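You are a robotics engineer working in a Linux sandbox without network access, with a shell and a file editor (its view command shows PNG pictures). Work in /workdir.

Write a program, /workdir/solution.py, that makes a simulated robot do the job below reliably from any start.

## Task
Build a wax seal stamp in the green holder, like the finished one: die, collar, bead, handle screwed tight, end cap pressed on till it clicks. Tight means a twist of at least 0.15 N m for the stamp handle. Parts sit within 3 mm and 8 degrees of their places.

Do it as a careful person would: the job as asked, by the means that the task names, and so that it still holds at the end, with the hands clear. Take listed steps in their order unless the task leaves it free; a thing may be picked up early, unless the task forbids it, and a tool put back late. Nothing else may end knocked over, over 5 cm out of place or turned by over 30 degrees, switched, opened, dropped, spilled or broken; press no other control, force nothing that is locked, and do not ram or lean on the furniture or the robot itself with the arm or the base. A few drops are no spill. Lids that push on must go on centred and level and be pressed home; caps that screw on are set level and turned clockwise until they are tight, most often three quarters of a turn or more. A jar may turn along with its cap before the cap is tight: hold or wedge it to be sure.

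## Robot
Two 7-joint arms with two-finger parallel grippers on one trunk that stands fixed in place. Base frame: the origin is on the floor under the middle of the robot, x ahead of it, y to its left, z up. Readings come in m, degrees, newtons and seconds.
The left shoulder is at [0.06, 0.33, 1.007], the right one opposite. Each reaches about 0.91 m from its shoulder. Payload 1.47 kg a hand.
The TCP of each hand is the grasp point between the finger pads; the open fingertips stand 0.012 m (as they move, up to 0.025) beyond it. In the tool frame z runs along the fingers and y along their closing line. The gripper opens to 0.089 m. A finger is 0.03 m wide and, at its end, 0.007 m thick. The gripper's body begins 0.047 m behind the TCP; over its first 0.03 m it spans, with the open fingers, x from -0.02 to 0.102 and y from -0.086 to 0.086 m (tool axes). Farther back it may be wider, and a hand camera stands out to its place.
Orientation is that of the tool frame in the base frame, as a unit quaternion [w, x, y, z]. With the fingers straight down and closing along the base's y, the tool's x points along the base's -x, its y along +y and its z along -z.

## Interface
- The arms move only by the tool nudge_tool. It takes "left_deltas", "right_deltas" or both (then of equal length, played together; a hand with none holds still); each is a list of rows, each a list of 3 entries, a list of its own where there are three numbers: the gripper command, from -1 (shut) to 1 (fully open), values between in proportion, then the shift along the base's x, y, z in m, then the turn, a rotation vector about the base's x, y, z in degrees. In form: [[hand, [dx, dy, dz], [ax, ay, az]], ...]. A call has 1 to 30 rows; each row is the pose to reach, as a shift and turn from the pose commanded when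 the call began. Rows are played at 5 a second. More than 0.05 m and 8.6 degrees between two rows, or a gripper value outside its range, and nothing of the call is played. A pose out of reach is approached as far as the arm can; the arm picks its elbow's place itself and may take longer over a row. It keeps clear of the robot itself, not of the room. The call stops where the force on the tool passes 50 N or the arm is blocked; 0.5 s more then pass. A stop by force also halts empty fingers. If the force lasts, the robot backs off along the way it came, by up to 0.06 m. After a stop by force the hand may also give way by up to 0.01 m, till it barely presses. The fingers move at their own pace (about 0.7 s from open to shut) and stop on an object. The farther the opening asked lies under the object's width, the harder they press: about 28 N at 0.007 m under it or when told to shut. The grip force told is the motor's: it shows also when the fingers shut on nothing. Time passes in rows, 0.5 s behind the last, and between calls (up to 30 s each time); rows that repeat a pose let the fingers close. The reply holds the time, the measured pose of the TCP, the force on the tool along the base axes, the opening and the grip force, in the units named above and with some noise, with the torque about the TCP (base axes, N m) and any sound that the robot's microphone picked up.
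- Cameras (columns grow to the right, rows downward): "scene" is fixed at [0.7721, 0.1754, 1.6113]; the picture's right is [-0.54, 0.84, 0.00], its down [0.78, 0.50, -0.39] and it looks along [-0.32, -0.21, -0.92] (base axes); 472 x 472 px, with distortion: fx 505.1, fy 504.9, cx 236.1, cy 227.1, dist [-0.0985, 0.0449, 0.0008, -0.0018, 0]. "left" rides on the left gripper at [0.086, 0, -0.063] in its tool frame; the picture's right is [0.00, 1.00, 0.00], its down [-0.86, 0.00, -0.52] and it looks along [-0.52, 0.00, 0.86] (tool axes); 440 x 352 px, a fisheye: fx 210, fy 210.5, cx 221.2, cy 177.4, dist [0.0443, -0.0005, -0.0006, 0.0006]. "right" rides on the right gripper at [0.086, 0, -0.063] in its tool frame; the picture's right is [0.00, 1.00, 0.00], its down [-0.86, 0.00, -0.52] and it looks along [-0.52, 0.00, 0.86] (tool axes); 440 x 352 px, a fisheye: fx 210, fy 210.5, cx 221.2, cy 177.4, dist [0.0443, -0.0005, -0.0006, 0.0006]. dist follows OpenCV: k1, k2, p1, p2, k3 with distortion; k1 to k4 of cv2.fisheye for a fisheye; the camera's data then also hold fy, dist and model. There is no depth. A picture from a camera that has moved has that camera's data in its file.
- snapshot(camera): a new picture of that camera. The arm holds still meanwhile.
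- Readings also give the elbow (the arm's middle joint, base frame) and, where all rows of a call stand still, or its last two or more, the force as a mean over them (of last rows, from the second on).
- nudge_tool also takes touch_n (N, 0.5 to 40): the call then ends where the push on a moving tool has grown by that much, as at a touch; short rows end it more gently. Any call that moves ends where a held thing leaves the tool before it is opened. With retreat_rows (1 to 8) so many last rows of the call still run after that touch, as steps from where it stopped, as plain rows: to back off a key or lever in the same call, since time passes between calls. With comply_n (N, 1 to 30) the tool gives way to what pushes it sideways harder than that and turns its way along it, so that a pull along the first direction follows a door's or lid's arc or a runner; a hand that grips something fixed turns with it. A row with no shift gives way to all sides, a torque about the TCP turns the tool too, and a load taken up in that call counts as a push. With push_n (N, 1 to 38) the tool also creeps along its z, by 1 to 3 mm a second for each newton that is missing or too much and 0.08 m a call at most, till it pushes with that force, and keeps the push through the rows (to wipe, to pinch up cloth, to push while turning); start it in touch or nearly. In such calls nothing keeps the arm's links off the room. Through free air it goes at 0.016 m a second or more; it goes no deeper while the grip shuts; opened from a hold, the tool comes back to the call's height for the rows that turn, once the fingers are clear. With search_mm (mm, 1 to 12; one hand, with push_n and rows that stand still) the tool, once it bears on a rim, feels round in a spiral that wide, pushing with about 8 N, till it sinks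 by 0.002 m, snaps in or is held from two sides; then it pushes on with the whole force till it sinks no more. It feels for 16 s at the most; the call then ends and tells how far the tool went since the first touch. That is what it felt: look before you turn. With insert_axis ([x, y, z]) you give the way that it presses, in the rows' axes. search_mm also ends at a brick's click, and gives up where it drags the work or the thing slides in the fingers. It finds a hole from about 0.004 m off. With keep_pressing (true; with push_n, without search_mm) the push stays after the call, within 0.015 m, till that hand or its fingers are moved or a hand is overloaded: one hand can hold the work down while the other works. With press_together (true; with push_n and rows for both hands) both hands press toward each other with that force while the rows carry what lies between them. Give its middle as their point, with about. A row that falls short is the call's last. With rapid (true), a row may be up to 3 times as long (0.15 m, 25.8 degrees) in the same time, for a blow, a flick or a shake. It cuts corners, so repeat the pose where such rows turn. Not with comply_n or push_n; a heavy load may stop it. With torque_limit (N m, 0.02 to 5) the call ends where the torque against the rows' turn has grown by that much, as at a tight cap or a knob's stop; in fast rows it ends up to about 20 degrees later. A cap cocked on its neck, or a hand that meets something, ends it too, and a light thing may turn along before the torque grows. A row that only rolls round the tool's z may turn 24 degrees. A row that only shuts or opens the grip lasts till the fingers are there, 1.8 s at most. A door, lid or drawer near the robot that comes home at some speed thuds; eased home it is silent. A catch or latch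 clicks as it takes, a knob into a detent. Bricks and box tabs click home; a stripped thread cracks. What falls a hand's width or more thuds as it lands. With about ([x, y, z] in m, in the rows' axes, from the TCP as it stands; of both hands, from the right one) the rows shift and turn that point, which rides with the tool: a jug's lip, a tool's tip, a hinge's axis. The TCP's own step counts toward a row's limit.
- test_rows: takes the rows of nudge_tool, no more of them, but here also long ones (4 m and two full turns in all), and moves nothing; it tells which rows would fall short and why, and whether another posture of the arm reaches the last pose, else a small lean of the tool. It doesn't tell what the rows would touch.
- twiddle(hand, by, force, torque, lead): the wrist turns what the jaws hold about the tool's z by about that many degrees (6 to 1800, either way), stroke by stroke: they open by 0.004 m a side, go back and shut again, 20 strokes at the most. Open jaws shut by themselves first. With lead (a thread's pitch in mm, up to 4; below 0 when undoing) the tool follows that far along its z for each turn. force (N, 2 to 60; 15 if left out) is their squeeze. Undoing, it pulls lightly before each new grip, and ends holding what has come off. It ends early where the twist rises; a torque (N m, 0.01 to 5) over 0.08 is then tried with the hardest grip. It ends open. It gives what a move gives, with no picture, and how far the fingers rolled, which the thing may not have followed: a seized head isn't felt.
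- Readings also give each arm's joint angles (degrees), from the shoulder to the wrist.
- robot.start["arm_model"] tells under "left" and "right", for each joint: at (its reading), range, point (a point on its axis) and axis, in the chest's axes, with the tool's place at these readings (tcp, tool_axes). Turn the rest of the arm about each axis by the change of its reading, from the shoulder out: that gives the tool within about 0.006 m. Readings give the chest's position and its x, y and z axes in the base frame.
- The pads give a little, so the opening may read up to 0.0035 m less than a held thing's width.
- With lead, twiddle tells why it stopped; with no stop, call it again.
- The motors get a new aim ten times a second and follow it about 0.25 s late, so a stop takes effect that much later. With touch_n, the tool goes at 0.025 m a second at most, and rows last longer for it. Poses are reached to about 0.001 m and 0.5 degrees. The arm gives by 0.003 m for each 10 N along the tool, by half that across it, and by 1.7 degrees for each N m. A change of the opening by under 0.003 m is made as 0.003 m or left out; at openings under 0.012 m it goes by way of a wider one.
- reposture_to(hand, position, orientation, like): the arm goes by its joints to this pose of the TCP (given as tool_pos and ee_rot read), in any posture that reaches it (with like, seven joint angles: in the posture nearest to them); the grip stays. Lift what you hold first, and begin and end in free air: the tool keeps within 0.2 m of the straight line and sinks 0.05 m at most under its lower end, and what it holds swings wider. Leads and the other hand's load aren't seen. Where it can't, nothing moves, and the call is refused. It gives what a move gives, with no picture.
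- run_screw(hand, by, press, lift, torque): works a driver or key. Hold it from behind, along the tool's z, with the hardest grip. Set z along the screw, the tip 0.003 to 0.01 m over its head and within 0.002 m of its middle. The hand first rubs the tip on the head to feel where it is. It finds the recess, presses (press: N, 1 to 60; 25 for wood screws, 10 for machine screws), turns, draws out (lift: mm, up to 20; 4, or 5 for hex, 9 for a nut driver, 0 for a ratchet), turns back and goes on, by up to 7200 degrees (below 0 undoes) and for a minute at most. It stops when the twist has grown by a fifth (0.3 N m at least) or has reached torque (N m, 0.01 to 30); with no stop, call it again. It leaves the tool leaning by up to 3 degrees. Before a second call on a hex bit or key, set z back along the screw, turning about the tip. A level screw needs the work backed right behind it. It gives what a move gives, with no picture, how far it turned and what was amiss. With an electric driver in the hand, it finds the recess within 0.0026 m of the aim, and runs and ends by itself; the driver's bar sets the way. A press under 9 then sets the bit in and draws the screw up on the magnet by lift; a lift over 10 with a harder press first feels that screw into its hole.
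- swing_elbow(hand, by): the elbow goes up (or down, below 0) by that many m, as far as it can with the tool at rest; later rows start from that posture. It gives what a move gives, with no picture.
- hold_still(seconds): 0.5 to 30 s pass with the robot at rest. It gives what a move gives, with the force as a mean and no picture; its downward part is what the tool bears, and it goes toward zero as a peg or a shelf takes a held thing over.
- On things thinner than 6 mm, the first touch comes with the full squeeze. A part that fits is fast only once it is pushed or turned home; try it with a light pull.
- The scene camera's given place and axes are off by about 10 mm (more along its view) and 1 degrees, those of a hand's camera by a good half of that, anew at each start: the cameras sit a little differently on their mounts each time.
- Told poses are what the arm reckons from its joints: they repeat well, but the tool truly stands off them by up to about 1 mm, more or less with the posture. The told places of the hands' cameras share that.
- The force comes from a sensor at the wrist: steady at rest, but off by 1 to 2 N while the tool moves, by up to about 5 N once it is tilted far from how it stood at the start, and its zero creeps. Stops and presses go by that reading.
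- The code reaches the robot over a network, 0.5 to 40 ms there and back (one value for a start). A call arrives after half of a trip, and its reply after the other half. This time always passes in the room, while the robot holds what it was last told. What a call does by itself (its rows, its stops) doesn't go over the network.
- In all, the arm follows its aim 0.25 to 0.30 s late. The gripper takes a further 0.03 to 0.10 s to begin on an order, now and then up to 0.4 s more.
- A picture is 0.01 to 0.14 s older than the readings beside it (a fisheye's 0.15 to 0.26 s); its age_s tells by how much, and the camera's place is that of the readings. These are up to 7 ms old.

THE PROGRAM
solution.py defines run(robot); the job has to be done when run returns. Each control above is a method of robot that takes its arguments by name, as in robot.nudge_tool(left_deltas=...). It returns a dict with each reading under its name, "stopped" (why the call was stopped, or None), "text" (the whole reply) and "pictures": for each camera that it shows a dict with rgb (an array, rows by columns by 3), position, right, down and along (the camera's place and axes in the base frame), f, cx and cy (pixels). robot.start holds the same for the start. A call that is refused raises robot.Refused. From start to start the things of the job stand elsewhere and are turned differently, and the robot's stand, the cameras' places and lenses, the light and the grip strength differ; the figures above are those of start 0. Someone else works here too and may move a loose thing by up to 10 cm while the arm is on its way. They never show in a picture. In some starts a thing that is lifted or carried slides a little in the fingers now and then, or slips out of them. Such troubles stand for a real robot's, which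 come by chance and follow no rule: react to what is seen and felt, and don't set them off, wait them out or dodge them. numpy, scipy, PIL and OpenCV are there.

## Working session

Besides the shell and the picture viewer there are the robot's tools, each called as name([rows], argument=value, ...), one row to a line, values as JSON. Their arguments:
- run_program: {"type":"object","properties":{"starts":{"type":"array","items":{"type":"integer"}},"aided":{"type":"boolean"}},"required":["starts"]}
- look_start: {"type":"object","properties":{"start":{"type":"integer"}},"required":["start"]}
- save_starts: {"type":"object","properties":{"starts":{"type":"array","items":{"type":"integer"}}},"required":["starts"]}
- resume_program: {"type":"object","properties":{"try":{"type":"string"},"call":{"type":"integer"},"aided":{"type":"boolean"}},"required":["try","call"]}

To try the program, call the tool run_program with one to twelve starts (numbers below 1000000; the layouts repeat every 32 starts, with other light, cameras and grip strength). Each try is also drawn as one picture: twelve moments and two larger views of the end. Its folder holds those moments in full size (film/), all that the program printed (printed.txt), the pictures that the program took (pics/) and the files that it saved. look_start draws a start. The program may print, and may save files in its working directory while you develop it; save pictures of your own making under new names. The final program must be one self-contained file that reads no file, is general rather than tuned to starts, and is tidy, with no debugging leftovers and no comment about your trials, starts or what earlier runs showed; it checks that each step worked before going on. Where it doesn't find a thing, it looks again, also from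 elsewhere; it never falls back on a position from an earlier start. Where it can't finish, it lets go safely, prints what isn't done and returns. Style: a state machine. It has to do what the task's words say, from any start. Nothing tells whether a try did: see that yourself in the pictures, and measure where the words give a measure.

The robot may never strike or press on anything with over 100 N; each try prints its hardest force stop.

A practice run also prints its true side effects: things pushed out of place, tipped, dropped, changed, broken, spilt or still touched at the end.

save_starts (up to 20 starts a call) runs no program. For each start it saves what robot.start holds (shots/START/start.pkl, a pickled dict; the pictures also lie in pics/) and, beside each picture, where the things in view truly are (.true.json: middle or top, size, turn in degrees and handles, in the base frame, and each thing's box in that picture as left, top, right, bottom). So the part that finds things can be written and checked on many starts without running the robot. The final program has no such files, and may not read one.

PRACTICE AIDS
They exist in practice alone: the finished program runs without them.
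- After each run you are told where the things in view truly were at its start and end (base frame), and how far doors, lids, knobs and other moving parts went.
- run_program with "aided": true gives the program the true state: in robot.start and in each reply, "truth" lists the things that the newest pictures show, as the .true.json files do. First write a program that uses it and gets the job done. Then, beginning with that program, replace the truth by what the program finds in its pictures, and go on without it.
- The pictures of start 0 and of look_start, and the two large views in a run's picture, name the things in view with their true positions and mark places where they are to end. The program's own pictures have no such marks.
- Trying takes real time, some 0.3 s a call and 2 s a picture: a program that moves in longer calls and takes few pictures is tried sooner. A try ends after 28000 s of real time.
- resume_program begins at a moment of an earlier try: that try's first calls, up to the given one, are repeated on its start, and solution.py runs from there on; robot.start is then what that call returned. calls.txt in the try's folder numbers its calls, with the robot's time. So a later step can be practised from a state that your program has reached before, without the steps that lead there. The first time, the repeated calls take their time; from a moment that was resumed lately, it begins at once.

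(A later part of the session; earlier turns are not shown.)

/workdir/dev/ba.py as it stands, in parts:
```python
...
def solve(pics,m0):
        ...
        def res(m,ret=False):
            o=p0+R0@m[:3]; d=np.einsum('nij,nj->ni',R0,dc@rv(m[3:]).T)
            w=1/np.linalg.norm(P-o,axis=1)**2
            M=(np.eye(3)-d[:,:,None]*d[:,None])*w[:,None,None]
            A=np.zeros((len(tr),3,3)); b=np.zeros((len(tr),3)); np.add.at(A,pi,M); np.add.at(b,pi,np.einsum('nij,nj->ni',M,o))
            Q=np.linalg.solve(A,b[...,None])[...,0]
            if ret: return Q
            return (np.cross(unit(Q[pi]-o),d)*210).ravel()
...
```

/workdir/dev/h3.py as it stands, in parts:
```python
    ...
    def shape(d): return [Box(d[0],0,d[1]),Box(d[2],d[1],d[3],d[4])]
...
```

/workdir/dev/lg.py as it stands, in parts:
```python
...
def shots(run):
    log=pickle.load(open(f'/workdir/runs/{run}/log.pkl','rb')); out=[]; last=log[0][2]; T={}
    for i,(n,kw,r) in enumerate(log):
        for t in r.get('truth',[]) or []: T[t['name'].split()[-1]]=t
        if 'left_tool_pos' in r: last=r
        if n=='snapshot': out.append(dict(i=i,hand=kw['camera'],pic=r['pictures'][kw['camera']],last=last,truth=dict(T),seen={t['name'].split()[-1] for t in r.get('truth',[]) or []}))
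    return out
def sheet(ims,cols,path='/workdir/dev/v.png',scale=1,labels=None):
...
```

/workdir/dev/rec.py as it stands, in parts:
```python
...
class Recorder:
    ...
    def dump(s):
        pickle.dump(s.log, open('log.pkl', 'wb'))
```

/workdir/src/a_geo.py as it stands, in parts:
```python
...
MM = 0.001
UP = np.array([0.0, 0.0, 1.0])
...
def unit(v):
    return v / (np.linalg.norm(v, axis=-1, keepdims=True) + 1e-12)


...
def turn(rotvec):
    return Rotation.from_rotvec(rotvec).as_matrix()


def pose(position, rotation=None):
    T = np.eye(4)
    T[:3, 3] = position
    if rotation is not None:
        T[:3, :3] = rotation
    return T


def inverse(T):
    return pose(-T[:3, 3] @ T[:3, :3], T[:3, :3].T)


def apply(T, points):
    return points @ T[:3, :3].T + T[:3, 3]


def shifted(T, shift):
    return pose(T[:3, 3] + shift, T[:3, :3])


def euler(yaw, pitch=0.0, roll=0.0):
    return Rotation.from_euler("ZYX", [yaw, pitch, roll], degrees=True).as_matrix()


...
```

View /workdir/dev/v.png

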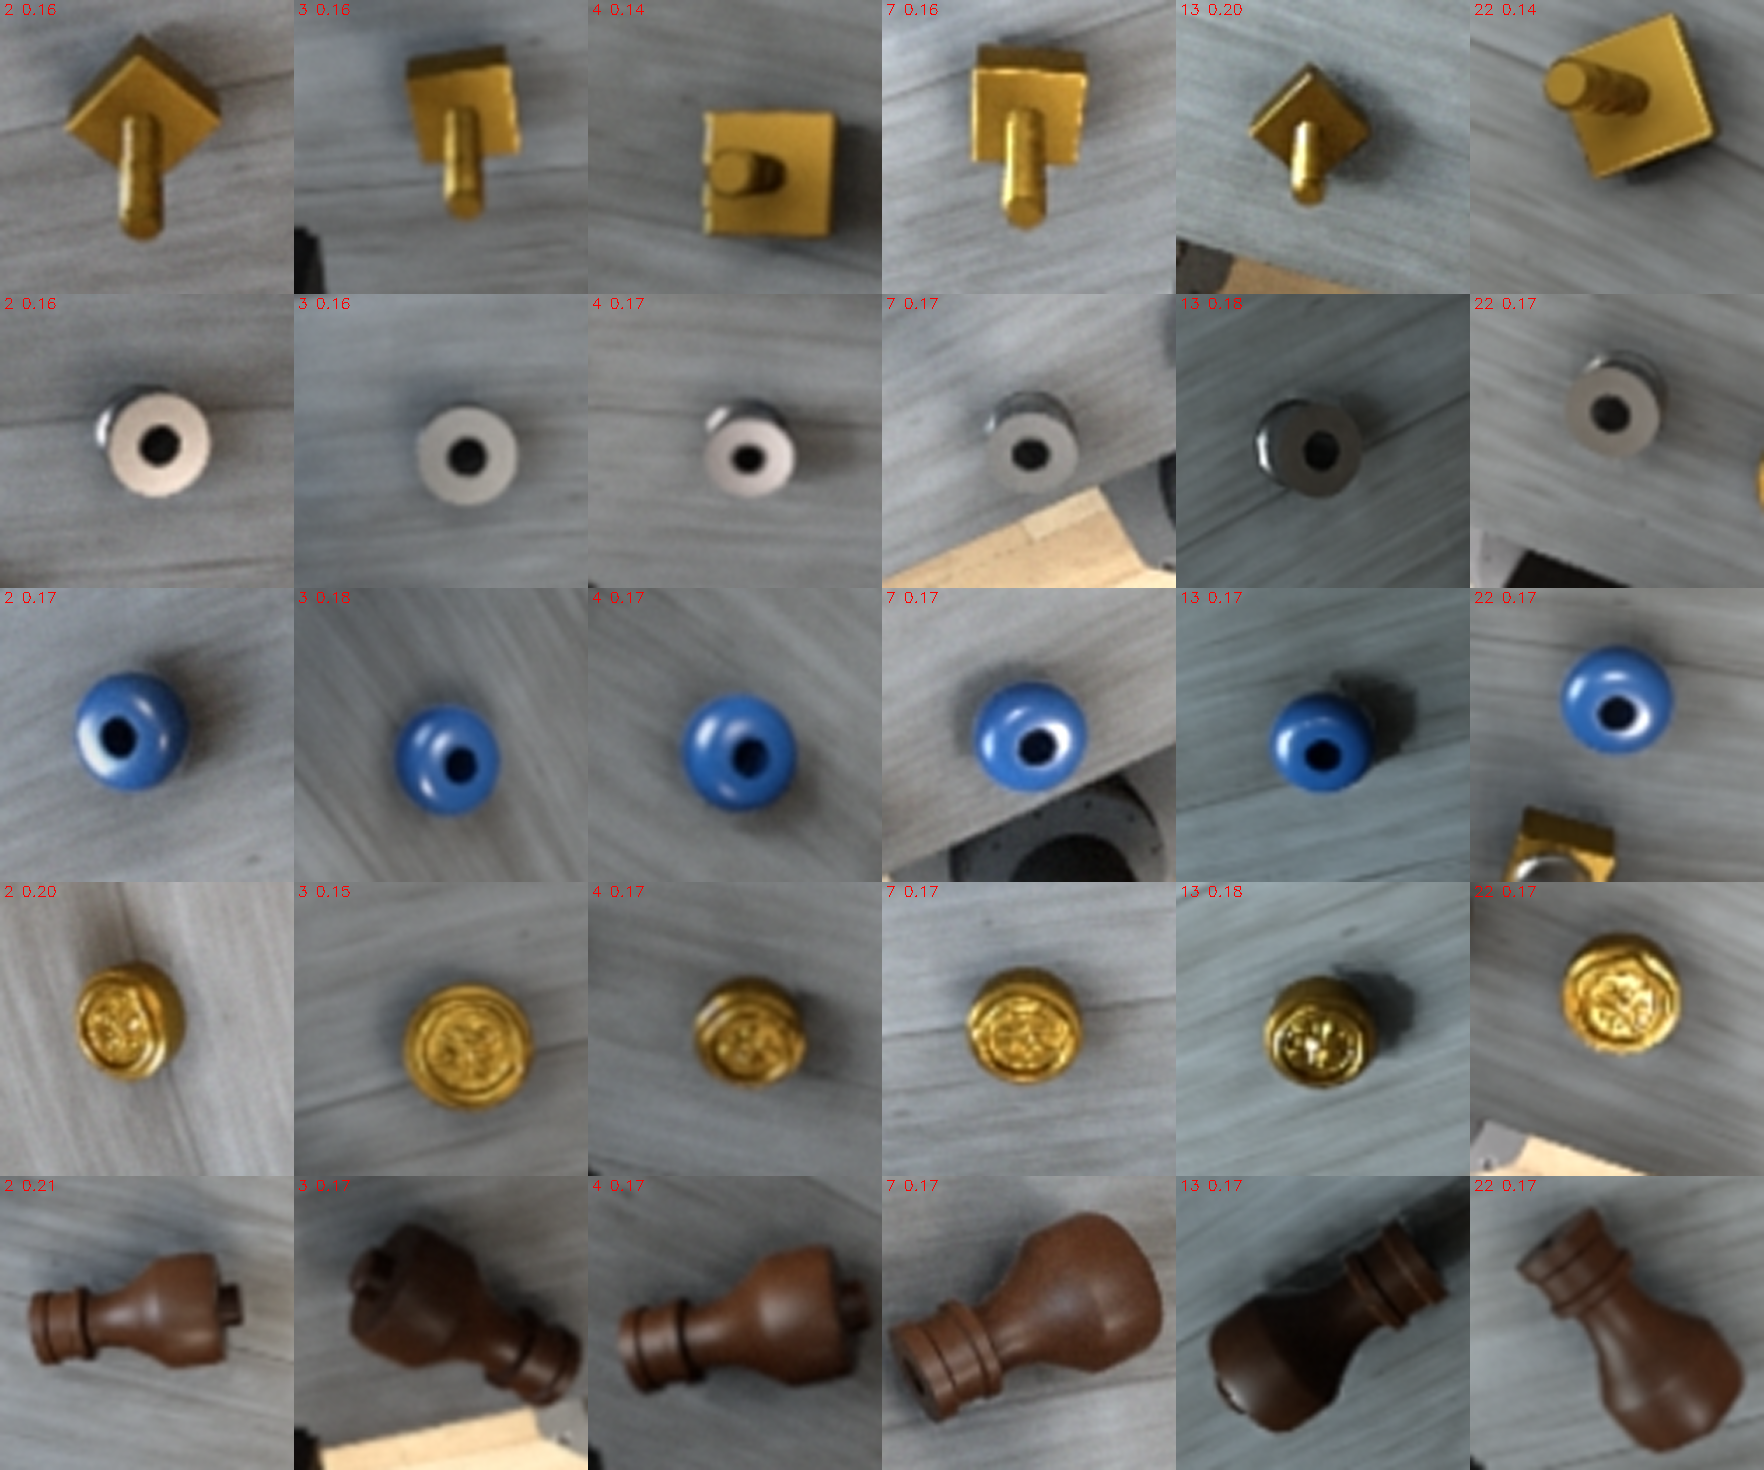

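```bash
cd /workdir; cat > src/b_shapes.py <<'E'

# ---------------------------------------------------------------- shapes
# An outline is an array with one row per point: place (3), tangent (3), outward normal (3) and
# 1 where the point is on the silhouette, 0 where it is on a crease.

class Block:
    """A square block on the z axis, with or without a square pocket. Sizes in mm."""

    def __init__(self, colour, half, low, high, pocket=0.0):
        self.colour = colour
        self.half = np.array([half, half, (high - low) / 2]) * MM
        self.middle = UP * (high + low) / 2 * MM
        self.pocket = pocket * MM

    def holds(self, points, margin=0.0):
        d = np.abs(points - self.middle)
        inside = (d < self.half + margin).all(-1)
        if self.pocket:
            inside &= d[..., :2].max(-1) > self.pocket - margin
        return inside

    def outline(self, eye):
        rows, axes, eye = [], np.eye(3), eye - self.middle

        def line(through, along, reach, normal, silhouette):
            for t in np.linspace(-reach, reach, int(reach / (2 * MM)) + 2):
                rows.append(np.r_[self.middle + through + t * along, along, normal, silhouette])

        for a in range(3):
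            b, c = (a + 1) % 3, (a + 2) % 3
            for sb, sc in ((1, 1), (1, -1), (-1, 1), (-1, -1)):
                sees_b, sees_c = sb * eye[b] > self.half[b], sc * eye[c] > self.half[c]
                normal = sb * axes[b] + sc * axes[c]
                if sees_b or sees_c:
                    line(normal * self.half, axes[a], self.half[a] - 2 * MM, normal, sees_b != sees_c)
        for a, side in ((0, 1), (0, -1), (1, 1), (1, -1)) if self.pocket else ():
            line(side * self.pocket * axes[1 - a] + self.half * UP, axes[a], self.pocket - 2 * MM, UP, 0)
        return np.array(rows)

    def surface(self):
        ticks = [np.linspace(-h, h, int(h / (4 * MM)) + 2) for h in self.half]
        return np.stack(np.meshgrid(*ticks), -1).reshape(-1, 3) + self.middle


class Lathe:
    """A turned body on the z axis, from (radius, height) pairs in mm, with or without a bore."""

    def __init__(self, colour, profile, bore=0.0):
        self.colour = colour
        self.profile = np.array(profile, float) * MM
        self.bore = bore * MM

    def radius(self, height):
        return np.interp(height, self.profile[:, 1], self.profile[:, 0])

    def holds(self, points, margin=0.0):
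        r, z = np.hypot(points[..., 0], points[..., 1]), points[..., 2]
        between = (z > self.profile[0, 1] - margin) & (z < self.profile[-1, 1] + margin)
        return between & (r < self.radius(z) + margin)

    @staticmethod
    def rows(place, angle, tangent, normal, silhouette):
        """Outline rows from vectors given as (radial, round, up) at each angle."""
        c, s = np.cos(angle), np.sin(angle)
        columns = [k for v in (place, tangent, normal) for k in (v[0] * c - v[1] * s, v[0] * s + v[1] * c, v[2])]
        return np.stack(np.broadcast_arrays(*columns, silhouette), -1).reshape(-1, 10)

    def outline(self, eye):
        p = np.vstack([[0, self.profile[0, 1]], self.profile, [0, self.profile[-1, 1]]])
        step = np.diff(p, axis=0)
        normal = unit(np.c_[step[:, 1], -step[:, 0]])
        away, toward = np.hypot(eye[0], eye[1]), np.arctan2(eye[1], eye[0])
        limit = normal[:, 0] * p[:-1, 0] - normal[:, 1] * (eye[2] - p[:-1, 1])
        angle = np.linspace(0, 2 * np.pi, 40, endpoint=False)
        facing = normal[:, :1] * away * np.cos(angle) > limit[:, None]
        parts = []
        for j in range(1, len(step)):
            before, after = normal[j - 1], normal[j]
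            if before[0] * after[1] > before[1] * after[0]:
                rim = facing[j - 1] != facing[j]
                keep = rim | (facing[j] & (before @ after < 0.3))
                mean = before + after
                parts.append(self.rows((p[j, 0], 0, p[j, 1]), angle[keep] + toward, (0, 1, 0),
                                       (mean[0], 0, mean[1]), rim[keep]))
        for j in np.flatnonzero(normal[:, 0] * away > np.abs(limit)):
            count = max(1, int(np.linalg.norm(step[j]) / (1.5 * MM)))
            q = p[j] + step[j] * ((np.arange(count) + 0.5) / count)[:, None]
            sides = toward + np.array([[-1], [1]]) * np.arccos(limit[j] / (normal[j, 0] * away))
            parts.append(self.rows((q[:, 0], 0, q[:, 1]), sides, (-normal[j, 1], 0, normal[j, 0]),
                                   (normal[j, 0], 0, normal[j, 1]), 1))
        for height, side in ((p[0, 1], -1), (p[-1, 1], 1)) if self.bore else ():
            if side * (eye[2] - height) > 0:
                parts.append(self.rows((self.bore, 0, height), angle, (0, 1, 0), (-1, 0, 0), 0))
        return np.vstack(parts)

    def surface(self):
        low, high = self.profile[[0, -1], 1]
        z = np.linspace(low, high, int((high - low) / (5 * MM)) + 2)[:, None]
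        angle = np.linspace(0, 2 * np.pi, 12, endpoint=False)
        return self.rows((self.radius(z), 0, z), angle, UP, UP, 0)[:, :3]


SOLIDS = {
    "holder": [Block("green", 42.2, 0, 21.6), Block("green", 23.3, 21.6, 26.9, pocket=13.3)],
    "die": [Block("brass", 12.4, 0, 12), Lathe("brass", [(3.8, 12), (3.8, 48), (2.8, 49)])],
    "collar": [Lathe("steel", [(10.5, 0), (10.5, 3), (8.5, 5), (8.5, 7), (10.5, 9), (10.5, 12)], bore=4.3)],
    "bead": [Lathe("blue", [(8, 0), (11, 1.6), (12.6, 4.2), (13, 6.5), (12.6, 8.8), (11, 11.4), (8, 13)], bore=4.3)],
    "handle": [Lathe("brown", [(10.4, 0), (10.4, 4.4), (9.6, 5.4), (9.6, 11.2), (10.7, 12.7), (10.7, 15), (7.8, 17),
                               (7.6, 19.5), (8.5, 26.3), (10.3, 30.2), (13.2, 34), (15.4, 37.5), (15.8, 42),
                               (15.6, 49), (14.9, 52)]),
               Lathe("brown", [(5.5, 52), (5.5, 58)])],
    "cap": [Lathe("brass", [(13, 0), (13, 9), (12, 11)])],
}
ORDER = ["die", "collar", "bead", "handle", "cap"]
SEAT = {"die": 22 * MM, "collar": 34.5 * MM, "bead": 46.5 * MM, "handle": 59.7 * MM, "cap": 111.7 * MM}


class Thing:
    """A rigid thing: solids, each at its height on the thing's z axis, and where the thing is."""

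    def __init__(self, name, where=None):
        self.name, self.pose = name, where
        if name == "sample":
            self.solids = [(s, SEAT[part] - SEAT["die"]) for part in ORDER for s in SOLIDS[part]]
        else:
            self.solids = [(s, 0.0) for s in SOLIDS[name]]
        self.points = np.vstack([s.surface() + UP * z for s, z in self.solids])
        self.height = self.points[:, 2].max()

    @property
    def middle(self):
        return apply(self.pose, UP * self.height / 2)

    def holds(self, points, margin=0.0):
        local = apply(inverse(self.pose), points)
        return np.any([s.holds(local - UP * z, margin) for s, z in self.solids], 0)

    def outline(self, eye):
        """The outline in the base frame, and each point's colour."""
        eye = apply(inverse(self.pose), eye)
        parts = [s.outline(eye - UP * z) + np.r_[0, 0, z, np.zeros(7)] for s, z in self.solids]
        colours = np.concatenate([[s.colour] * len(p) for (s, _), p in zip(self.solids, parts)])
        rows = np.vstack(parts)
        rows[:, :9] = (rows[:, :9].reshape(-1, 3) @ self.pose[:3, :3].T).reshape(-1, 9)
        rows[:, :3] += self.pose[:3, 3]
        return rows, colours


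def fingertip(opening):
    """How far the fingertips stand beyond the TCP."""
    return np.interp(opening, [0.032, 0.045, 0.06, 0.089], [0.0248, 0.0232, 0.021, 0.012])


def gripper_boxes(opening):
    """Low and high corners of boxes round the hand, in the tool frame; the fingers come first."""
    y, tip = opening / 2 / MM, fingertip(opening) / MM
    sided = [((-16, y, tip - 13), (16, y + 7, tip)), ((-16, y, tip - 45), (16, y + 15, tip - 13)),
             ((-20, y, -62), (20, y + 30, tip - 38)), ((-20, 0, -75), (20, y + 50, tip - 52))]
    boxes = [box for low, high in sided
             for box in ((low, high), ((low[0], -high[1], low[2]), (high[0], -low[1], high[2])))]
    boxes += [((-22, -55, -80), (22, 55, -47)), ((-38, -55, -190), (38, 55, -70)),
              ((-62, -30, -130), (0, 30, -86)), ((0, -20, -110), (120, 20, -58)),
              ((-120, -120, -320), (120, 120, -190))]
    return np.array(boxes).transpose(1, 0, 2) * MM

E
cat > src/c_vision.py <<'E'

# ---------------------------------------------------------------- vision

def ramp(x, low, high):
    return np.clip((x - low) / (high - low), 0, 1)


class View:
    """One picture of a hand camera. `mount` is that camera's correction, shared by all its views."""

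    def __init__(self, picture, mount, tool, opening):
        u, _, vt = np.linalg.svd(np.array([picture["right"], picture["down"], picture["along"]], float).T)
        self.told = pose(picture["position"], u @ vt)
        self.mount, self.tool, self.opening = mount, tool, opening
        self.focal = np.array([picture["f"], picture["fy"]])
        self.centre = np.array([picture["cx"], picture["cy"]])
        self.lens = np.r_[picture["dist"][3::-1], 1.0]
        self.rgb = np.asarray(picture["rgb"], np.float32)
        self.colours = self.classify()

    @property
    def camera(self):
        return self.told @ pose(self.mount[:3], turn(self.mount[3:]))

    def project(self, points):
        q = apply(inverse(self.camera), points)
        r = np.hypot(q[..., 0], q[..., 1]) + 1e-12
        angle = np.arctan2(r, q[..., 2])
        return q[..., :2] * (angle * np.polyval(self.lens, angle ** 2) / r)[..., None] * self.focal + self.centre

    @staticmethod
    def sample(image, uv, how=cv2.INTER_LINEAR):
        grid = uv.reshape(len(uv), -1, 2).astype(np.float32)
        values = cv2.remap(image, grid, None, how, borderMode=cv2.BORDER_REPLICATE)
        return values.reshape(uv.shape[:-1] + image.shape[2:])

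    def classify(self):
        """How well each pixel fits each material; the picture's commonest grey is taken as white."""
        log = np.log(self.rgb + 8)
        red, blue = log[..., 0] - log[..., 1], log[..., 2] - log[..., 1]
        grey = (np.hypot(red, blue) < 0.18) & (self.rgb[..., 1] > 45) & (self.rgb[..., 1] < 220)
        if grey.any():
            red, blue = red - np.median(red[grey]), blue - np.median(blue[grey])
        return {"green": ramp(-red, 0.08, 0.18) * ramp(-blue, -0.1, -0.03),
                "blue": ramp(blue - red, 0.3, 0.6) * ramp(blue, 0.08, 0.2),
                "brass": ramp(-blue, 0.35, 0.65) * ramp(-blue - red, 0.1, 0.3),
                "brown": ramp(red, 0.12, 0.25) * ramp(red + blue, -0.05, 0.05),
                "steel": ramp(cv2.medianBlur(log[..., 1], 1), 0, 1) * 0}

    def shows(self, points, margin=MM):
        """Which points lie in the picture and are not behind the robot's own fingers."""
        uv = self.project(points)
        size = np.array(self.rgb.shape[1::-1])
        framed = ((uv > 4) & (uv < size - [5, 28])).all(-1) & (np.linalg.norm(uv - self.centre, axis=-1) < 228)
        back = inverse(self.tool)
        eye, ends = apply(back, self.camera[:3, 3]), apply(back, points)
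        low, high = gripper_boxes(self.opening)[:, :8]
        for corner_a, corner_b in zip(low - margin, high + margin):
            a, b = (corner_a - eye) / (ends - eye + 1e-12), (corner_b - eye) / (ends - eye + 1e-12)
            framed &= np.minimum(a, b).max(-1).clip(0) > np.maximum(a, b).min(-1).clip(None, 1)
        return framed


class Outline:
    """The part of a thing's outline that one view can see, with its course in the picture."""

    def __init__(self, thing, view, others=()):
        eye = view.camera[:3, 3]
        rows, colours = thing.outline(eye)
        rows, colours = (a[view.shows(rows[:, :3])] for a in (rows, colours))
        ray = unit(eye - rows[:, :3])
        march = rows[:, None, :3] + ray[:, None] * np.arange(MM, 0.09, MM)[:, None]
        clear = ~thing.holds(march, -0.3 * MM).any(1)
        for other in others:
            if other is not thing and np.linalg.norm(other.middle - thing.middle) < 0.12:
                clear &= ~other.holds(march, -0.3 * MM if other.name == "holder" else 0.7 * MM).any(1)
        rows, ray, self.colour = rows[clear], ray[clear], colours[clear]
        self.points, self.rim = rows[:, :3], rows[:, 9] > 0
        self.uv = view.project(self.points)
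        jacobian = np.stack([view.project(self.points + d) - self.uv for d in np.eye(3) * 1e-5], -1) / 1e-5
        self.along = unit(np.einsum("nij,nj->ni", jacobian, rows[:, 3:6]))
        self.across = self.along[:, ::-1] * [1, -1]
        self.slope = np.einsum("ni,nij->nj", self.across, jacobian)
        sign = np.where((self.slope * rows[:, 6:9]).sum(1) < 0, -1, 1)[:, None]
        self.across, self.slope = self.across * sign, self.slope * sign
        beside = self.points + unit(self.slope) * 1.5 * MM
        behind = beside[:, None] - ray[:, None] * np.arange(0, 0.06, 2 * MM)[:, None]
        self.outer = self.rim & ~thing.holds(behind).any(1)
        self.view = view

    def material(self, uv):
        """How well the picture fits each point's own colour at uv (one row of places per point)."""
        values = np.zeros(uv.shape[:-1])
        for colour in set(self.colour):
            mine = self.colour == colour
            values[mine] = self.view.sample(self.view.colours[colour], uv[mine])
        return values

    def edges(self, reach):
        """For each point: how many pixels outward the nearest fitting edge lies, and its weight."""
        ticks = np.arange(-reach - 2, reach + 2.01, 0.25)
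        line = self.uv[:, None] + self.across[:, None] * ticks[:, None]
        rgb = np.mean([self.view.sample(self.view.rgb, line + k * self.along[:, None], cv2.INTER_CUBIC)
                       for k in (-1, 0, 1)], 0)
        strength = np.linalg.norm(rgb[:, 10:-6] - rgb[:, 6:-10], axis=-1)
        mine = self.material(line)
        leaving = (mine[:, :-16] - mine[:, 16:]).clip(0)
        coloured = self.outer & (self.colour != "steel")
        fitting = np.where(coloured[:, None], leaving + (0.15 if reach < 4 else 0), 1.0 if reach < 4 else 0)
        ticks, point = ticks[8:-8], np.arange(len(line))
        best = (np.sqrt(strength) * fitting * np.exp(-0.5 * (ticks / reach) ** 2)).argmax(1)
        near = (best[:, None] + np.arange(-4, 5)).clip(0, len(ticks) - 1)
        peak = strength[point[:, None], near]
        peak = (peak - 0.6 * peak.max(1, keepdims=True)).clip(0) + 1e-9
        weight = ramp(strength[point, best], 4, 20) * fitting[point, best].clip(0, 1)
        return (ticks[near] * peak).sum(1) / peak.sum(1), weight


ON_TABLE = np.diag([0.03, 0.03, 0, 0, 0, 1.0])
MOUNT_SPREAD = np.diag([0.006] * 3 + [0.012] * 3)


def fit(freedom, views, others=(), reaches=(5, 3, 2, 2), mounts=()):
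    """Moves things, and the given camera mounts, till their outlines lie on the pictures' edges.

    `freedom` maps each thing to a matrix whose columns are the motions (shift, rotation vector) that
    it may well have made.
    """
    things = list(freedom)
    total = np.zeros(6 * (len(things) + len(mounts)))
    for k, mount in enumerate(mounts, len(things)):
        total[6 * k:6 * k + 6] = np.linalg.solve(MOUNT_SPREAD, mount)
    for reach in reaches:
        slopes, misses, weights = [np.zeros((0, len(total)))], [[]], [[]]
        for view in views:
            camera = view.camera
            for i, thing in enumerate(things):
                line = Outline(thing, view, others)
                if not len(line.points):
                    continue
                J = np.zeros((len(line.points), len(total)))
                J[:, 6 * i:6 * i + 6] = np.c_[line.slope, np.cross(line.points - thing.middle, line.slope)] @ freedom[thing]
                for k, mount in enumerate(mounts, len(things)):
                    if mount is view.mount:
                        swing = np.cross(line.points - camera[:3, 3], line.slope)
                        J[:, 6 * k:6 * k + 6] = -np.c_[line.slope @ camera[:3, :3], swing @ camera[:3, :3]] @ MOUNT_SPREAD
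                miss, weight = line.edges(reach)
                slopes.append(J), misses.append(miss), weights.append(weight)
        J, miss, weight = np.vstack(slopes), np.concatenate(misses), np.concatenate(weights)
        step = np.zeros(len(total))
        for scale in np.geomspace(reach, max(0.4, reach / 5), 6):
            w = weight / (1 + ((miss - J @ step) / scale) ** 2)
            step = np.linalg.solve(J.T @ (J * w[:, None]) + np.eye(len(step)), J.T @ (w * miss) - total)
        total += step
        for thing, part in zip(things, step.reshape(-1, 6)):
            motion, middle = freedom[thing] @ part, thing.middle
            thing.pose = pose(middle + motion[:3], turn(motion[3:])) @ shifted(thing.pose, -middle)
        for mount, part in zip(mounts, step.reshape(-1, 6)[len(things):]):
            mount += MOUNT_SPREAD @ part

E
cat > dev/env.py <<'E'
import sys,glob,time,warnings; sys.path.insert(0,'/workdir/dev')
for f in sorted(glob.glob('/workdir/src/[a-e]_*.py')): exec(compile(open(f).read(),f,'exec'))
from lg import *
np.set_printoptions(precision=2,suppress=True,linewidth=200)
def toolpose(last,h):
    q=last[h+'_ee_rot']; return pose(last[h+'_tool_pos'],Rotation.from_quat(q[1:]+q[:1]).as_matrix())
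def mkview(x,M): return View(x['pic'],M[x['hand']],toolpose(x['last'],x['hand']),x['last'][x['hand']+'_grip_width'])
def from_truth(n,t,flip=False):
    th=Thing(n); c=np.array(t['centre'])
    if n=='handle' and t['tilt']>45:
        R=euler(t['yaw']+180*flip,82); th.pose=pose(c-R@UP*0.029,R)
    else: th.pose=pose([c[0],c[1],t['foot_top_z'][0]],euler(t['yaw']))
    return th
def draw(view,things,others=(),centre=None,half=45,scale=4,reach=2):
    uv0=view.project(things[0].middle if centre is None else centre); u,v=np.clip(uv0,0,[439,351]).astype(int)
    im=cv2.copyMakeBorder(view.rgb.astype(np.uint8),half,half,half,half,0)[v:v+2*half,u:u+2*half]
    im=cv2.resize(im,None,fx=scale,fy=scale,interpolation=cv2.INTER_CUBIC)
    for t in things:
        L=Outline(t,view,others)
        for p,o in zip(L.uv,L.outer):
            q=(p-[u-half,v-half]+0.5)*scale-0.5
            cv2.circle(im,(int(q[0]*16),int(q[1]*16)),16,(255,0,255) if o else (0,255,0),-1,cv2.LINE_AA,4)
    return im
E
cat > dev/t1.py <<'E'
from env import *
out={}
for s in (1,2,3,4,7,10,13,22):
    S=shots(f'012_start{s}'); M={'left':np.zeros(6),'right':np.zeros(6)}
    V=[mkview(x,M) for x in S]; T=S[8]['truth']
    th={n:from_truth(n,T[n]) for n in ['holder','die','collar','bead','cap']}
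    th['sample']=from_truth('sample',S[-1]['truth']['stamp'])
    if s==1: del th['die']
    t=time.time()
    fit({th[n]:ON_TABLE for n in th if n in('holder',)},V,reaches=(14,10,6),mounts=list(M.values()))
    fit({th[n]:ON_TABLE for n in th if n!='sample'},V,th.values(),reaches=(6,5,3,2,2),mounts=list(M.values()))
    print(s,'%.1fs'%(time.time()-t),*[np.r_[m[:3]*1e3,np.degrees(m[3:])] for m in M.values()],*[(th[n].middle-T[n]['centre'])[:2]*1e3 for n in th if n!='sample'])
    out[s]=(M,{n:t.pose for n,t in th.items()})
pickle.dump(out,open('/workdir/dev/cal012.pkl','wb'))
E
cd dev; python3 t1.py
```

```text
1 2.4s [-0.25  1.54  4.18  0.09  0.47  0.29] [ 0.12  2.82 -7.65 -1.12 -0.43  0.33] [ 0.1  -1.27] [ 1.27 -1.34] [ 1.84 -0.28] [ 1.01 -1.25]
2 3.0s [ 2.   -0.47  5.89  0.14  0.04  0.03] [ 2.6   1.64  2.72 -0.23  0.31 -0.27] [-0.49 -0.59] [-0.02 -0.89] [-0.04 -0.88] [ 0.54 -1.05] [-0.35 -1.25]
3 3.0s [-3.84  0.77 -9.31 -0.03  0.07 -0.47] [-7.22 -1.24 -2.56 -0.8  -0.09  0.57] [ 0.42 -1.09] [ 0.24 -0.47] [ 0.58 -0.89] [-0.04 -1.73] [ 0.55 -1.3 ]
4 2.9s [ 2.52  1.13 10.67 -0.08  0.03  0.16] [-0.3  -0.79 -7.08 -0.19 -0.25  0.37] [ 0.91 -0.7 ] [ 0.26 -1.59] [-0.83 -1.47] [ 0.22 -1.49] [-0.15 -1.61]
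7 3.3s [ 2.24  0.99  0.83 -0.15 -0.31 -0.19] [ 5.82  6.57  3.47 -0.14  0.2  -0.39] [-0.28 -0.18] [-0.44 -0.04] [-1.02 -0.33] [-0.94 -0.49] [-0.51 -0.17]
10 2.7s [-1.95 -0.37 -7.65 -0.41  1.25  0.14] [-0.78  3.23  2.91 -0.3  -0.24 -0.5 ] [-0.79  0.8 ] [-0.46  0.51] [-1.19  0.81] [-0.49  0.92] [-0.5   0.57]
13 3.1s [ 2.61 -0.16 -5.74 -0.09 -0.63  0.77] [ 4.26  0.22  0.22 -0.04  0.17  0.12] [-0.28  0.78] [-0.49 -0.31] [-0.39  0.25] [-0.84  0.35] [-0.02  0.65]
22 3.2s [-4.52 -1.11  1.23  0.05  0.23 -0.41] [ 0.32  7.22  5.71 -0.45 -0.35 -0.26] [-0.68  1.54] [-0.82  0.48] [-0.53  0.25] [0.31 1.4 ] [0.23 0.61]
```

```bash
cd /workdir/dev; cat > t2.py <<'E'
from env import *
C=pickle.load(open('cal012.pkl','rb'))
ims=[]
for n in ['holder','die','collar','bead','cap']:
  for s in (2,3,7,13,22):
    S=shots(f'012_start{s}'); M,P=C[s]; th=Thing(n,P[n].copy())
    V=[mkview(x,M) for x in S]
    V=[v for v in V if v.shows(th.middle[None])[0]]
    v=min(V,key=lambda v:np.linalg.norm(v.camera[:3,3]-th.middle))
    fit({th:ON_TABLE},[v],reaches=(3,2,2))
    ims.append(draw(v,[th],half=88 if n=='holder' else 35,scale=2 if n=='holder' else 5))
sheet(ims,5)
E
python3 t2.py
```

```text
(no output)
```

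View /workdir/dev/v.png

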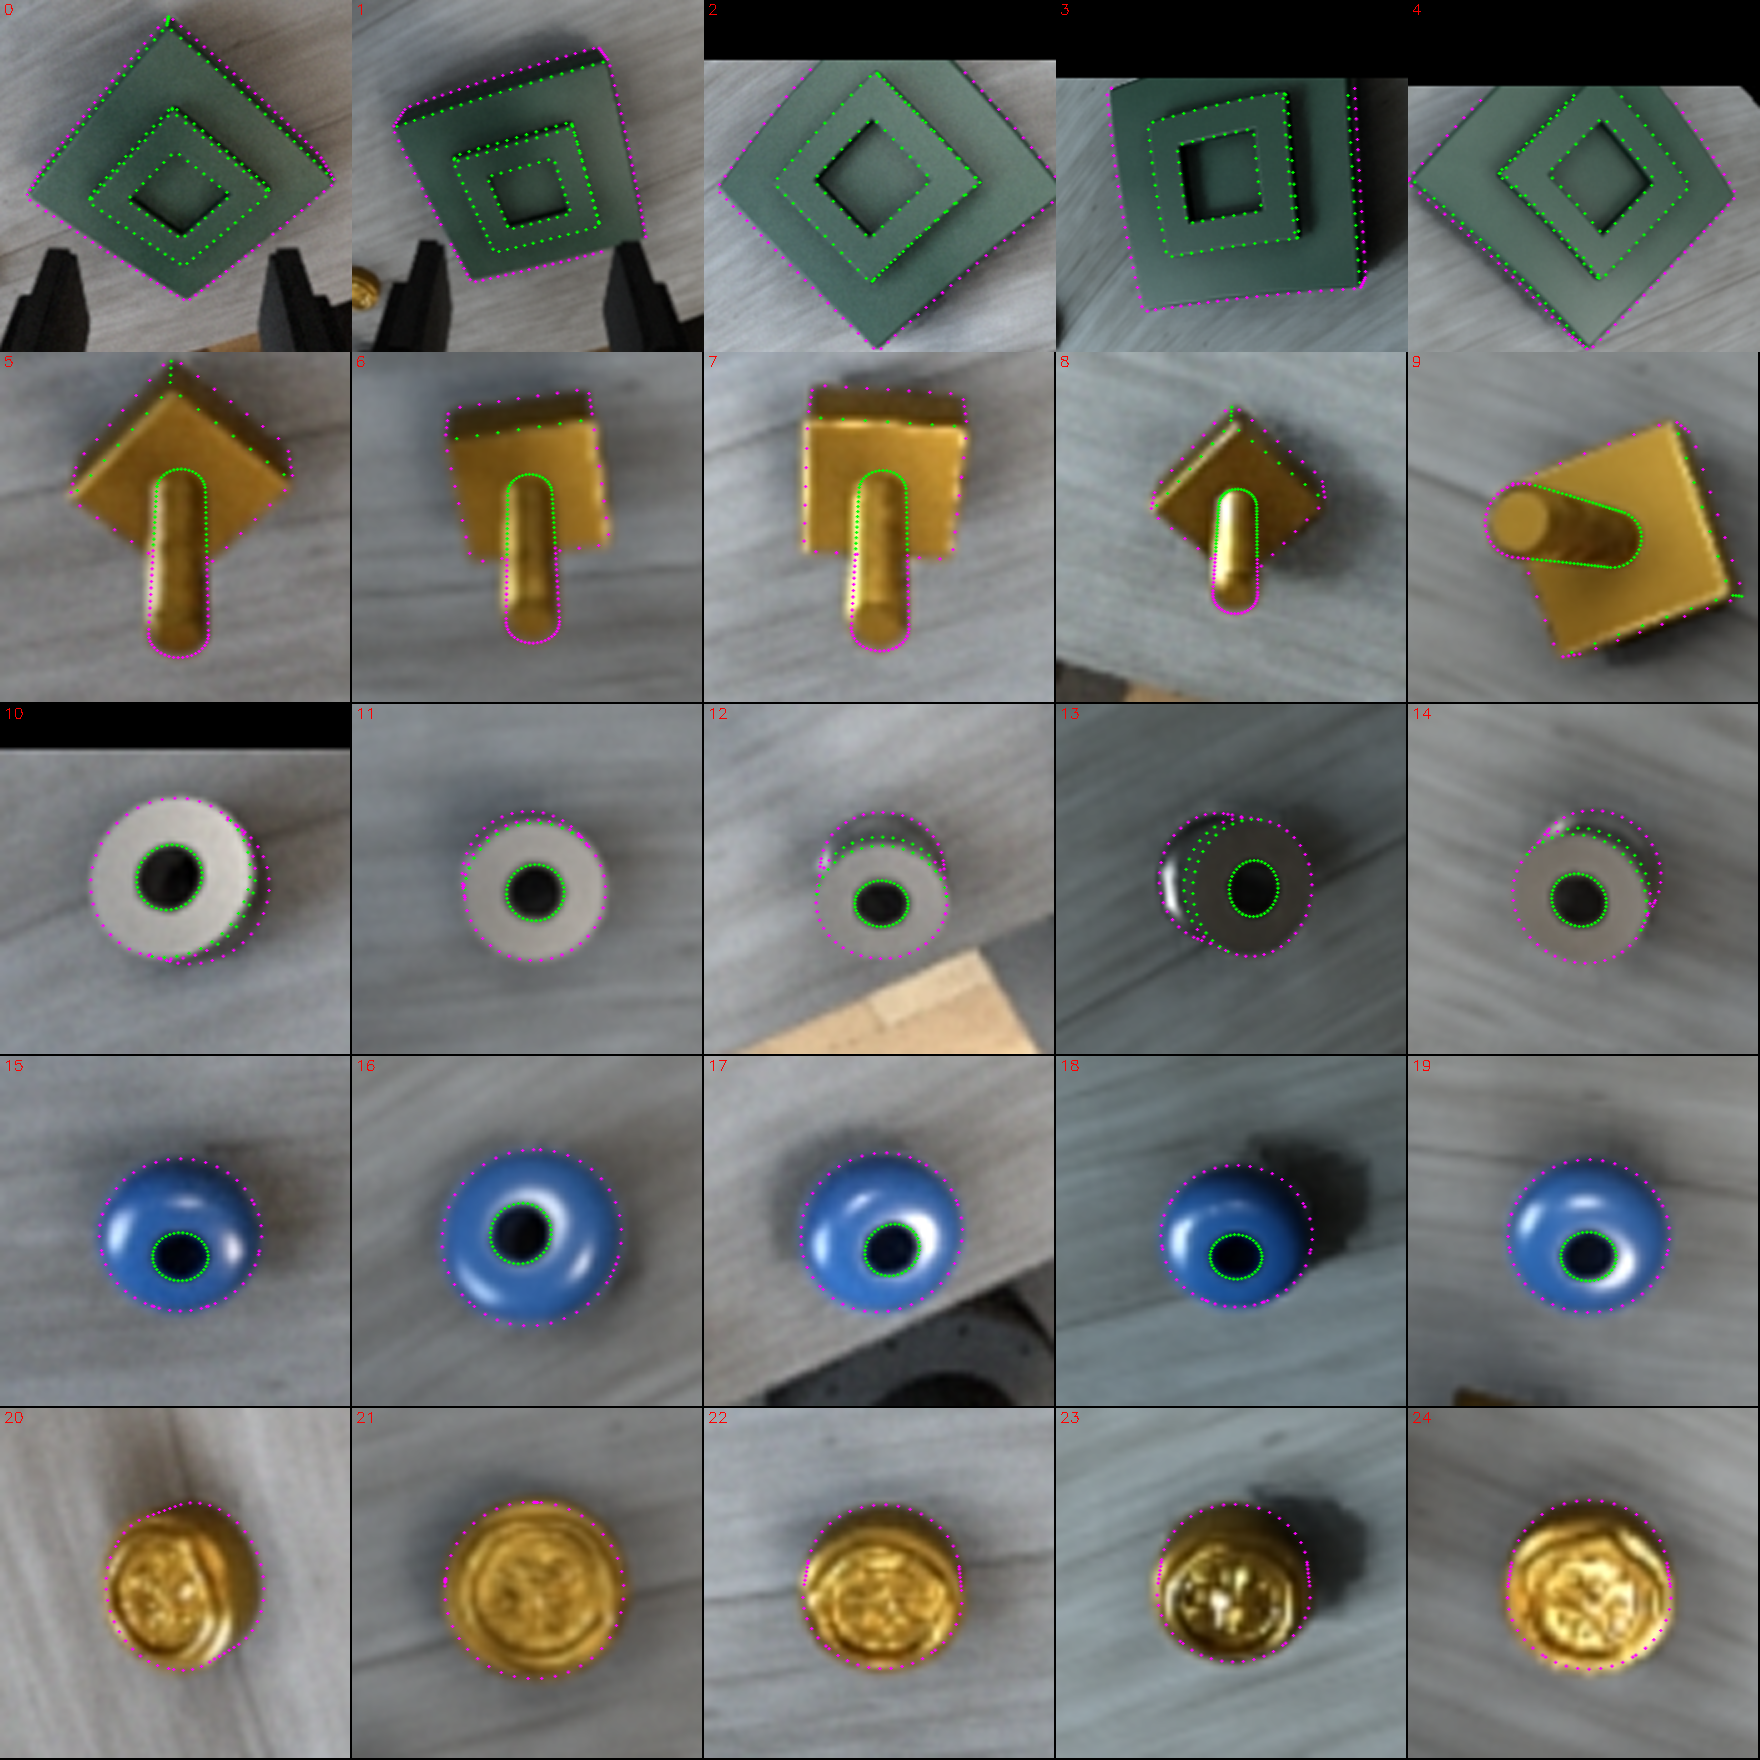

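```bash
cd /workdir/dev; cat > t3.py <<'E'
from env import *
C=pickle.load(open('cal012.pkl','rb'))
groups={}; G=160; blocks=[]
def key(n,q,rim):
    if n=='holder' or (n=='die' and np.hypot(*q[:2])>0.006):
        r=np.abs(q[:2]).max(); rad=np.where(np.abs(q[:2])>r-1e-6,np.sign(q[:2]),0)
        if np.abs(rad).sum()>1: return (n,round(r*1e3,1),'vert',rim),np.r_[rad,0]
        return (n,round(r*1e3,1),round(q[2]*1e3,1),rim),np.r_[rad,0]
    r=np.hypot(*q[:2]); zs=np.concatenate([s.profile[:,1] for s in SOLIDS[n] if isinstance(s,Lathe)])
    z=round(q[2]*1e3,1) if np.abs(zs-q[2]).min()<1e-6 else 'side'
    return (n,round(r*1e3,1) if z!='side' else 0,z,rim),np.r_[q[:2]/r,0]
H=np.zeros((G,G)); b=np.zeros(G); cnt=np.zeros(G); keep=[]
for s in C:
    S=shots(f'012_start{s}'); M,P=C[s]; V=[mkview(x,M) for x in S]
    th=[Thing(n,P[n]) for n in P]; T=[t for t in th if t.name!='sample']
    fit({t:ON_TABLE for t in T},V,th,reaches=(2,2),mounts=list(M.values()))
    N=G+12+6*len(T)+6*len(V); Js=[];ms=[];ws=[]
    for vi,v in enumerate(V):
        cam=v.camera
        for i,t in enumerate(T):
            L=Outline(t,v,th)
            if not len(L.points): continue
            m,w=L.edges(2); J=np.zeros((len(m),N)); loc=apply(inverse(t.pose),L.points)
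            for k,(q,rim) in enumerate(zip(loc,L.outer)):
                ky,rad=key(t.name,q,bool(rim)); g=groups.setdefault(ky,len(groups))
                J[k,2*g]=L.slope[k]@t.pose[:3,:3]@rad*1e-3; J[k,2*g+1]=L.slope[k,2]*1e-3; cnt[2*g]+=w[k]
            Jm=-np.c_[L.slope@cam[:3,:3],np.cross(L.points-cam[:3,3],L.slope)@cam[:3,:3]]
            o=G+6*(v.mount is M['right']); J[:,o:o+6]=Jm@MOUNT_SPREAD
            o=G+12+6*i; J[:,o:o+6]=np.c_[L.slope,np.cross(L.points-t.middle,L.slope)]@ON_TABLE
            o=G+12+6*len(T)+6*vi; J[:,o:o+6]=Jm*np.r_[[0.0001]*3,[0.0003]*3]
            Js.append(J);ms.append(m);ws.append(w)
    keep.append((np.vstack(Js).astype(np.float32),np.concatenate(ms),np.concatenate(ws)))
sol=[np.zeros(k[0].shape[1]) for k in keep]
for it in range(4):
    H=np.eye(G)*4; b=np.zeros(G); loc=[]
    for (J,m,w),x in zip(keep,sol):
        J=J.astype(float); ww=w/(1+((m-J@x)/0.5)**2); A=J.T@(J*ww[:,None]); r=J.T@(ww*m)
        D=np.linalg.inv(A[G:,G:]+np.eye(len(A)-G)); H+=A[:G,:G]-A[:G,G:]@D@A[G:,:G]; b+=r[:G]-A[:G,G:]@D@r[G:]; loc.append((D,r[G:],A[G:,:G]))
    g=np.linalg.solve(H,b); sol=[np.r_[g,D@(r-B@g)] for D,r,B in loc]
sd=np.sqrt(np.diag(np.linalg.inv(H)))
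for k,i in sorted(groups.items(),key=str):
    if cnt[2*i]>150: print(k,int(cnt[2*i]),'dr %.2f dz %.2f  (%.2f %.2f)'%(g[2*i],g[2*i+1],sd[2*i],sd[2*i+1]))
for (J,m,w),x in zip(keep,sol): print(np.median(np.abs(m)[w>.5]).round(2),np.median(np.abs(m-J@x)[w>.5]).round(2),(x[G:G+12].reshape(2,6)@MOUNT_SPREAD*[1e3,1e3,1e3,57,57,57]).ravel())
E
python3 t3.py
```

```text
('bead', 0, 'side', True) 1112 dr -0.04 dz 0.43  (0.05 0.12)
('bead', np.float64(11.0), np.float64(1.6), True) 741 dr -0.04 dz 0.13  (0.24 0.27)
('bead', np.float64(11.0), np.float64(11.4), True) 774 dr 0.49 dz -0.20  (0.24 0.28)
('bead', np.float64(12.6), np.float64(4.2), True) 1213 dr -0.37 dz -0.24  (0.11 0.30)
('bead', np.float64(12.6), np.float64(8.8), True) 1311 dr -0.19 dz 0.68  (0.11 0.27)
('bead', np.float64(13.0), np.float64(6.5), True) 1202 dr -0.25 dz 0.49  (0.04 0.31)
('bead', np.float64(4.3), np.float64(13.0), False) 5544 dr -0.44 dz 0.12  (0.02 0.07)
('cap', 0, 'side', True) 1987 dr 0.10 dz -0.23  (0.04 0.24)
('cap', np.float64(12.0), np.float64(11.0), True) 1188 dr -0.17 dz -0.66  (0.19 0.24)
('cap', np.float64(13.0), np.float64(0.0), True) 3006 dr 0.08 dz 0.29  (0.05 0.12)
('cap', np.float64(13.0), np.float64(9.0), True) 1875 dr 0.05 dz -0.22  (0.06 0.24)
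('collar', 0, 'side', True) 826 dr -0.24 dz 0.00  (0.05 0.50)
('collar', np.float64(10.5), np.float64(0.0), True) 2720 dr -0.32 dz -0.12  (0.06 0.14)
('collar', np.float64(10.5), np.float64(12.0), False) 2615 dr -0.03 dz -0.01  (0.05 0.12)
('collar', np.float64(10.5), np.float64(12.0), True) 2647 dr 0.04 dz 0.16  (0.05 0.12)
('collar', np.float64(10.5), np.float64(3.0), True) 572 dr -0.20 dz -0.15  (0.08 0.36)
('collar', np.float64(10.5), np.float64(9.0), False) 1322 dr -0.30 dz 2.24  (0.11 0.22)
('collar', np.float64(10.5), np.float64(9.0), True) 1096 dr -0.32 dz 1.53  (0.06 0.33)
('collar', np.float64(4.3), np.float64(12.0), False) 5706 dr -0.45 dz 0.30  (0.02 0.07)
('die', 0, 'side', False) 3557 dr -0.06 dz 0.00  (0.03 0.50)
('die', 0, 'side', True) 2801 dr -0.08 dz -0.18  (0.03 0.23)
('die', np.float64(12.4), 'vert', False) 458 dr 0.59 dz 0.00  (0.11 0.50)
('die', np.float64(12.4), 'vert', True) 972 dr -0.30 dz 0.00  (0.04 0.50)
('die', np.float64(12.4), np.float64(0.0), True) 1797 dr -0.44 dz 0.15  (0.06 0.14)
('die', np.float64(12.4), np.float64(12.0), False) 1799 dr -0.11 dz 0.30  (0.06 0.14)
('die', np.float64(12.4), np.float64(12.0), True) 1590 dr -0.25 dz 0.80  (0.06 0.15)
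('die', np.float64(2.8), np.float64(49.0), True) 304 dr 0.02 dz -0.26  (0.35 0.29)
('die', np.float64(3.8), np.float64(12.0), False) 2525 dr -0.22 dz 1.56  (0.05 0.12)
('die', np.float64(3.8), np.float64(48.0), False) 259 dr 0.27 dz 0.19  (0.09 0.47)
('die', np.float64(3.8), np.float64(48.0), True) 1746 dr -0.24 dz -0.29  (0.06 0.14)
('holder', np.float64(13.3), np.float64(26.9), False) 4430 dr 0.03 dz -0.35  (0.02 0.07)
('holder', np.float64(23.3), 'vert', False) 650 dr 0.33 dz -0.00  (0.05 0.50)
('holder', np.float64(23.3), np.float64(21.6), False) 3562 dr -0.56 dz -0.17  (0.04 0.12)
('holder', np.float64(23.3), np.float64(26.9), False) 5408 dr 0.03 dz -0.61  (0.02 0.07)
('holder', np.float64(42.2), 'vert', False) 477 dr 0.39 dz 0.00  (0.10 0.50)
('holder', np.float64(42.2), 'vert', True) 1981 dr -0.37 dz -0.00  (0.02 0.50)
('holder', np.float64(42.2), np.float64(0.0), True) 5330 dr -0.13 dz 3.03  (0.04 0.11)
('holder', np.float64(42.2), np.float64(21.6), False) 5983 dr -0.57 dz -0.64  (0.03 0.10)
('holder', np.float64(42.2), np.float64(21.6), True) 8556 dr 0.19 dz -0.63  (0.03 0.08)
0.37 0.22 [ 0.39  0.18  0.01  0.04 -0.06  0.02 -0.08  0.48  0.37  0.1  -0.01 -0.01]
0.4 0.28 [ 0.07  0.35  0.12  0.06 -0.02 -0.05  0.09  0.08 -0.18  0.03 -0.02 -0.01]
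0.35 0.22 [ 0.34  0.3   0.18  0.05 -0.05 -0.   -0.32 -0.1   0.09  0.    0.04 -0.03]
0.46 0.31 [ 0.09  0.29 -0.    0.05 -0.01 -0.03 -0.19  0.19 -0.18  0.03  0.02  0.01]
0.34 0.22 [ 0.02  0.18 -0.01  0.03  0.   -0.04  0.06 -0.07 -0.26 -0.01 -0.01  0.02]
0.44 0.3 [ 0.05 -0.19 -0.28 -0.04 -0.   -0.01  0.16  0.05 -0.05 -0.01 -0.04 -0.  ]
0.37 0.25 [ 0.1  -0.09 -0.25 -0.02 -0.01  0.    0.02 -0.18  0.   -0.04 -0.01 -0.01]
0.36 0.23 [ 0.57  0.05 -0.23  0.   -0.08  0.02  0.03  0.07  0.22  0.   -0.01 -0.06]
```

```bash
cd /workdir; python3 - <<'E'
import re
s=open('src/b_shapes.py').read()
a=s.index('SOLIDS = {'); b=s.index('    "handle": [Lathe')
s=s[:a]+'''SOLIDS = {
    "holder": [Block("green", 42.2, 3, 21), Block("green", 23.3, 21, 26.4, pocket=13.3)],
    "die": [Block("brass", 12.1, 0, 12.6), Lathe("brass", [(3.7, 12.6), (3.7, 47.7), (2.8, 48.7)])],
    "collar": [Lathe("steel", [(10.2, 0), (10.2, 3), (8.5, 5), (8.5, 8.5), (10.4, 10.8), (10.5, 12.2)], bore=3.9)],
    "bead": [Lathe("blue", [(8, 0), (11, 1.7), (12.3, 4.2), (12.8, 6.8), (12.5, 9.2), (11.3, 11.4), (8, 13.1)], bore=3.9)],
'''+s[b:]
s=s.replace('[(13, 0), (13, 9), (12, 11)]','[(13.1, 0), (13.1, 8.8), (11.9, 10.4)]')
open('src/b_shapes.py','w').write(s)
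E
cd dev; cat > t4.py <<'E'
from env import *
C=pickle.load(open('cal012.pkl','rb'))
ims=[]
for s,ii in ((1,2),(2,4),(7,3),(13,0),(13,15),(13,3),(4,16),(10,17)):
    S=shots(f'012_start{s}'); M,P=C[s]; v=mkview(S[ii],M); c=v.colours
    o=c['green'][...,None]*[0,255,0]+c['blue'][...,None]*[0,80,255]+c['brass'][...,None]*[255,255,0]+c['brown'][...,None]*[255,0,0]
    ims+=[v.rgb,o]
sheet(ims,4)
E
python3 t4.py
```

```text
(no output)
```

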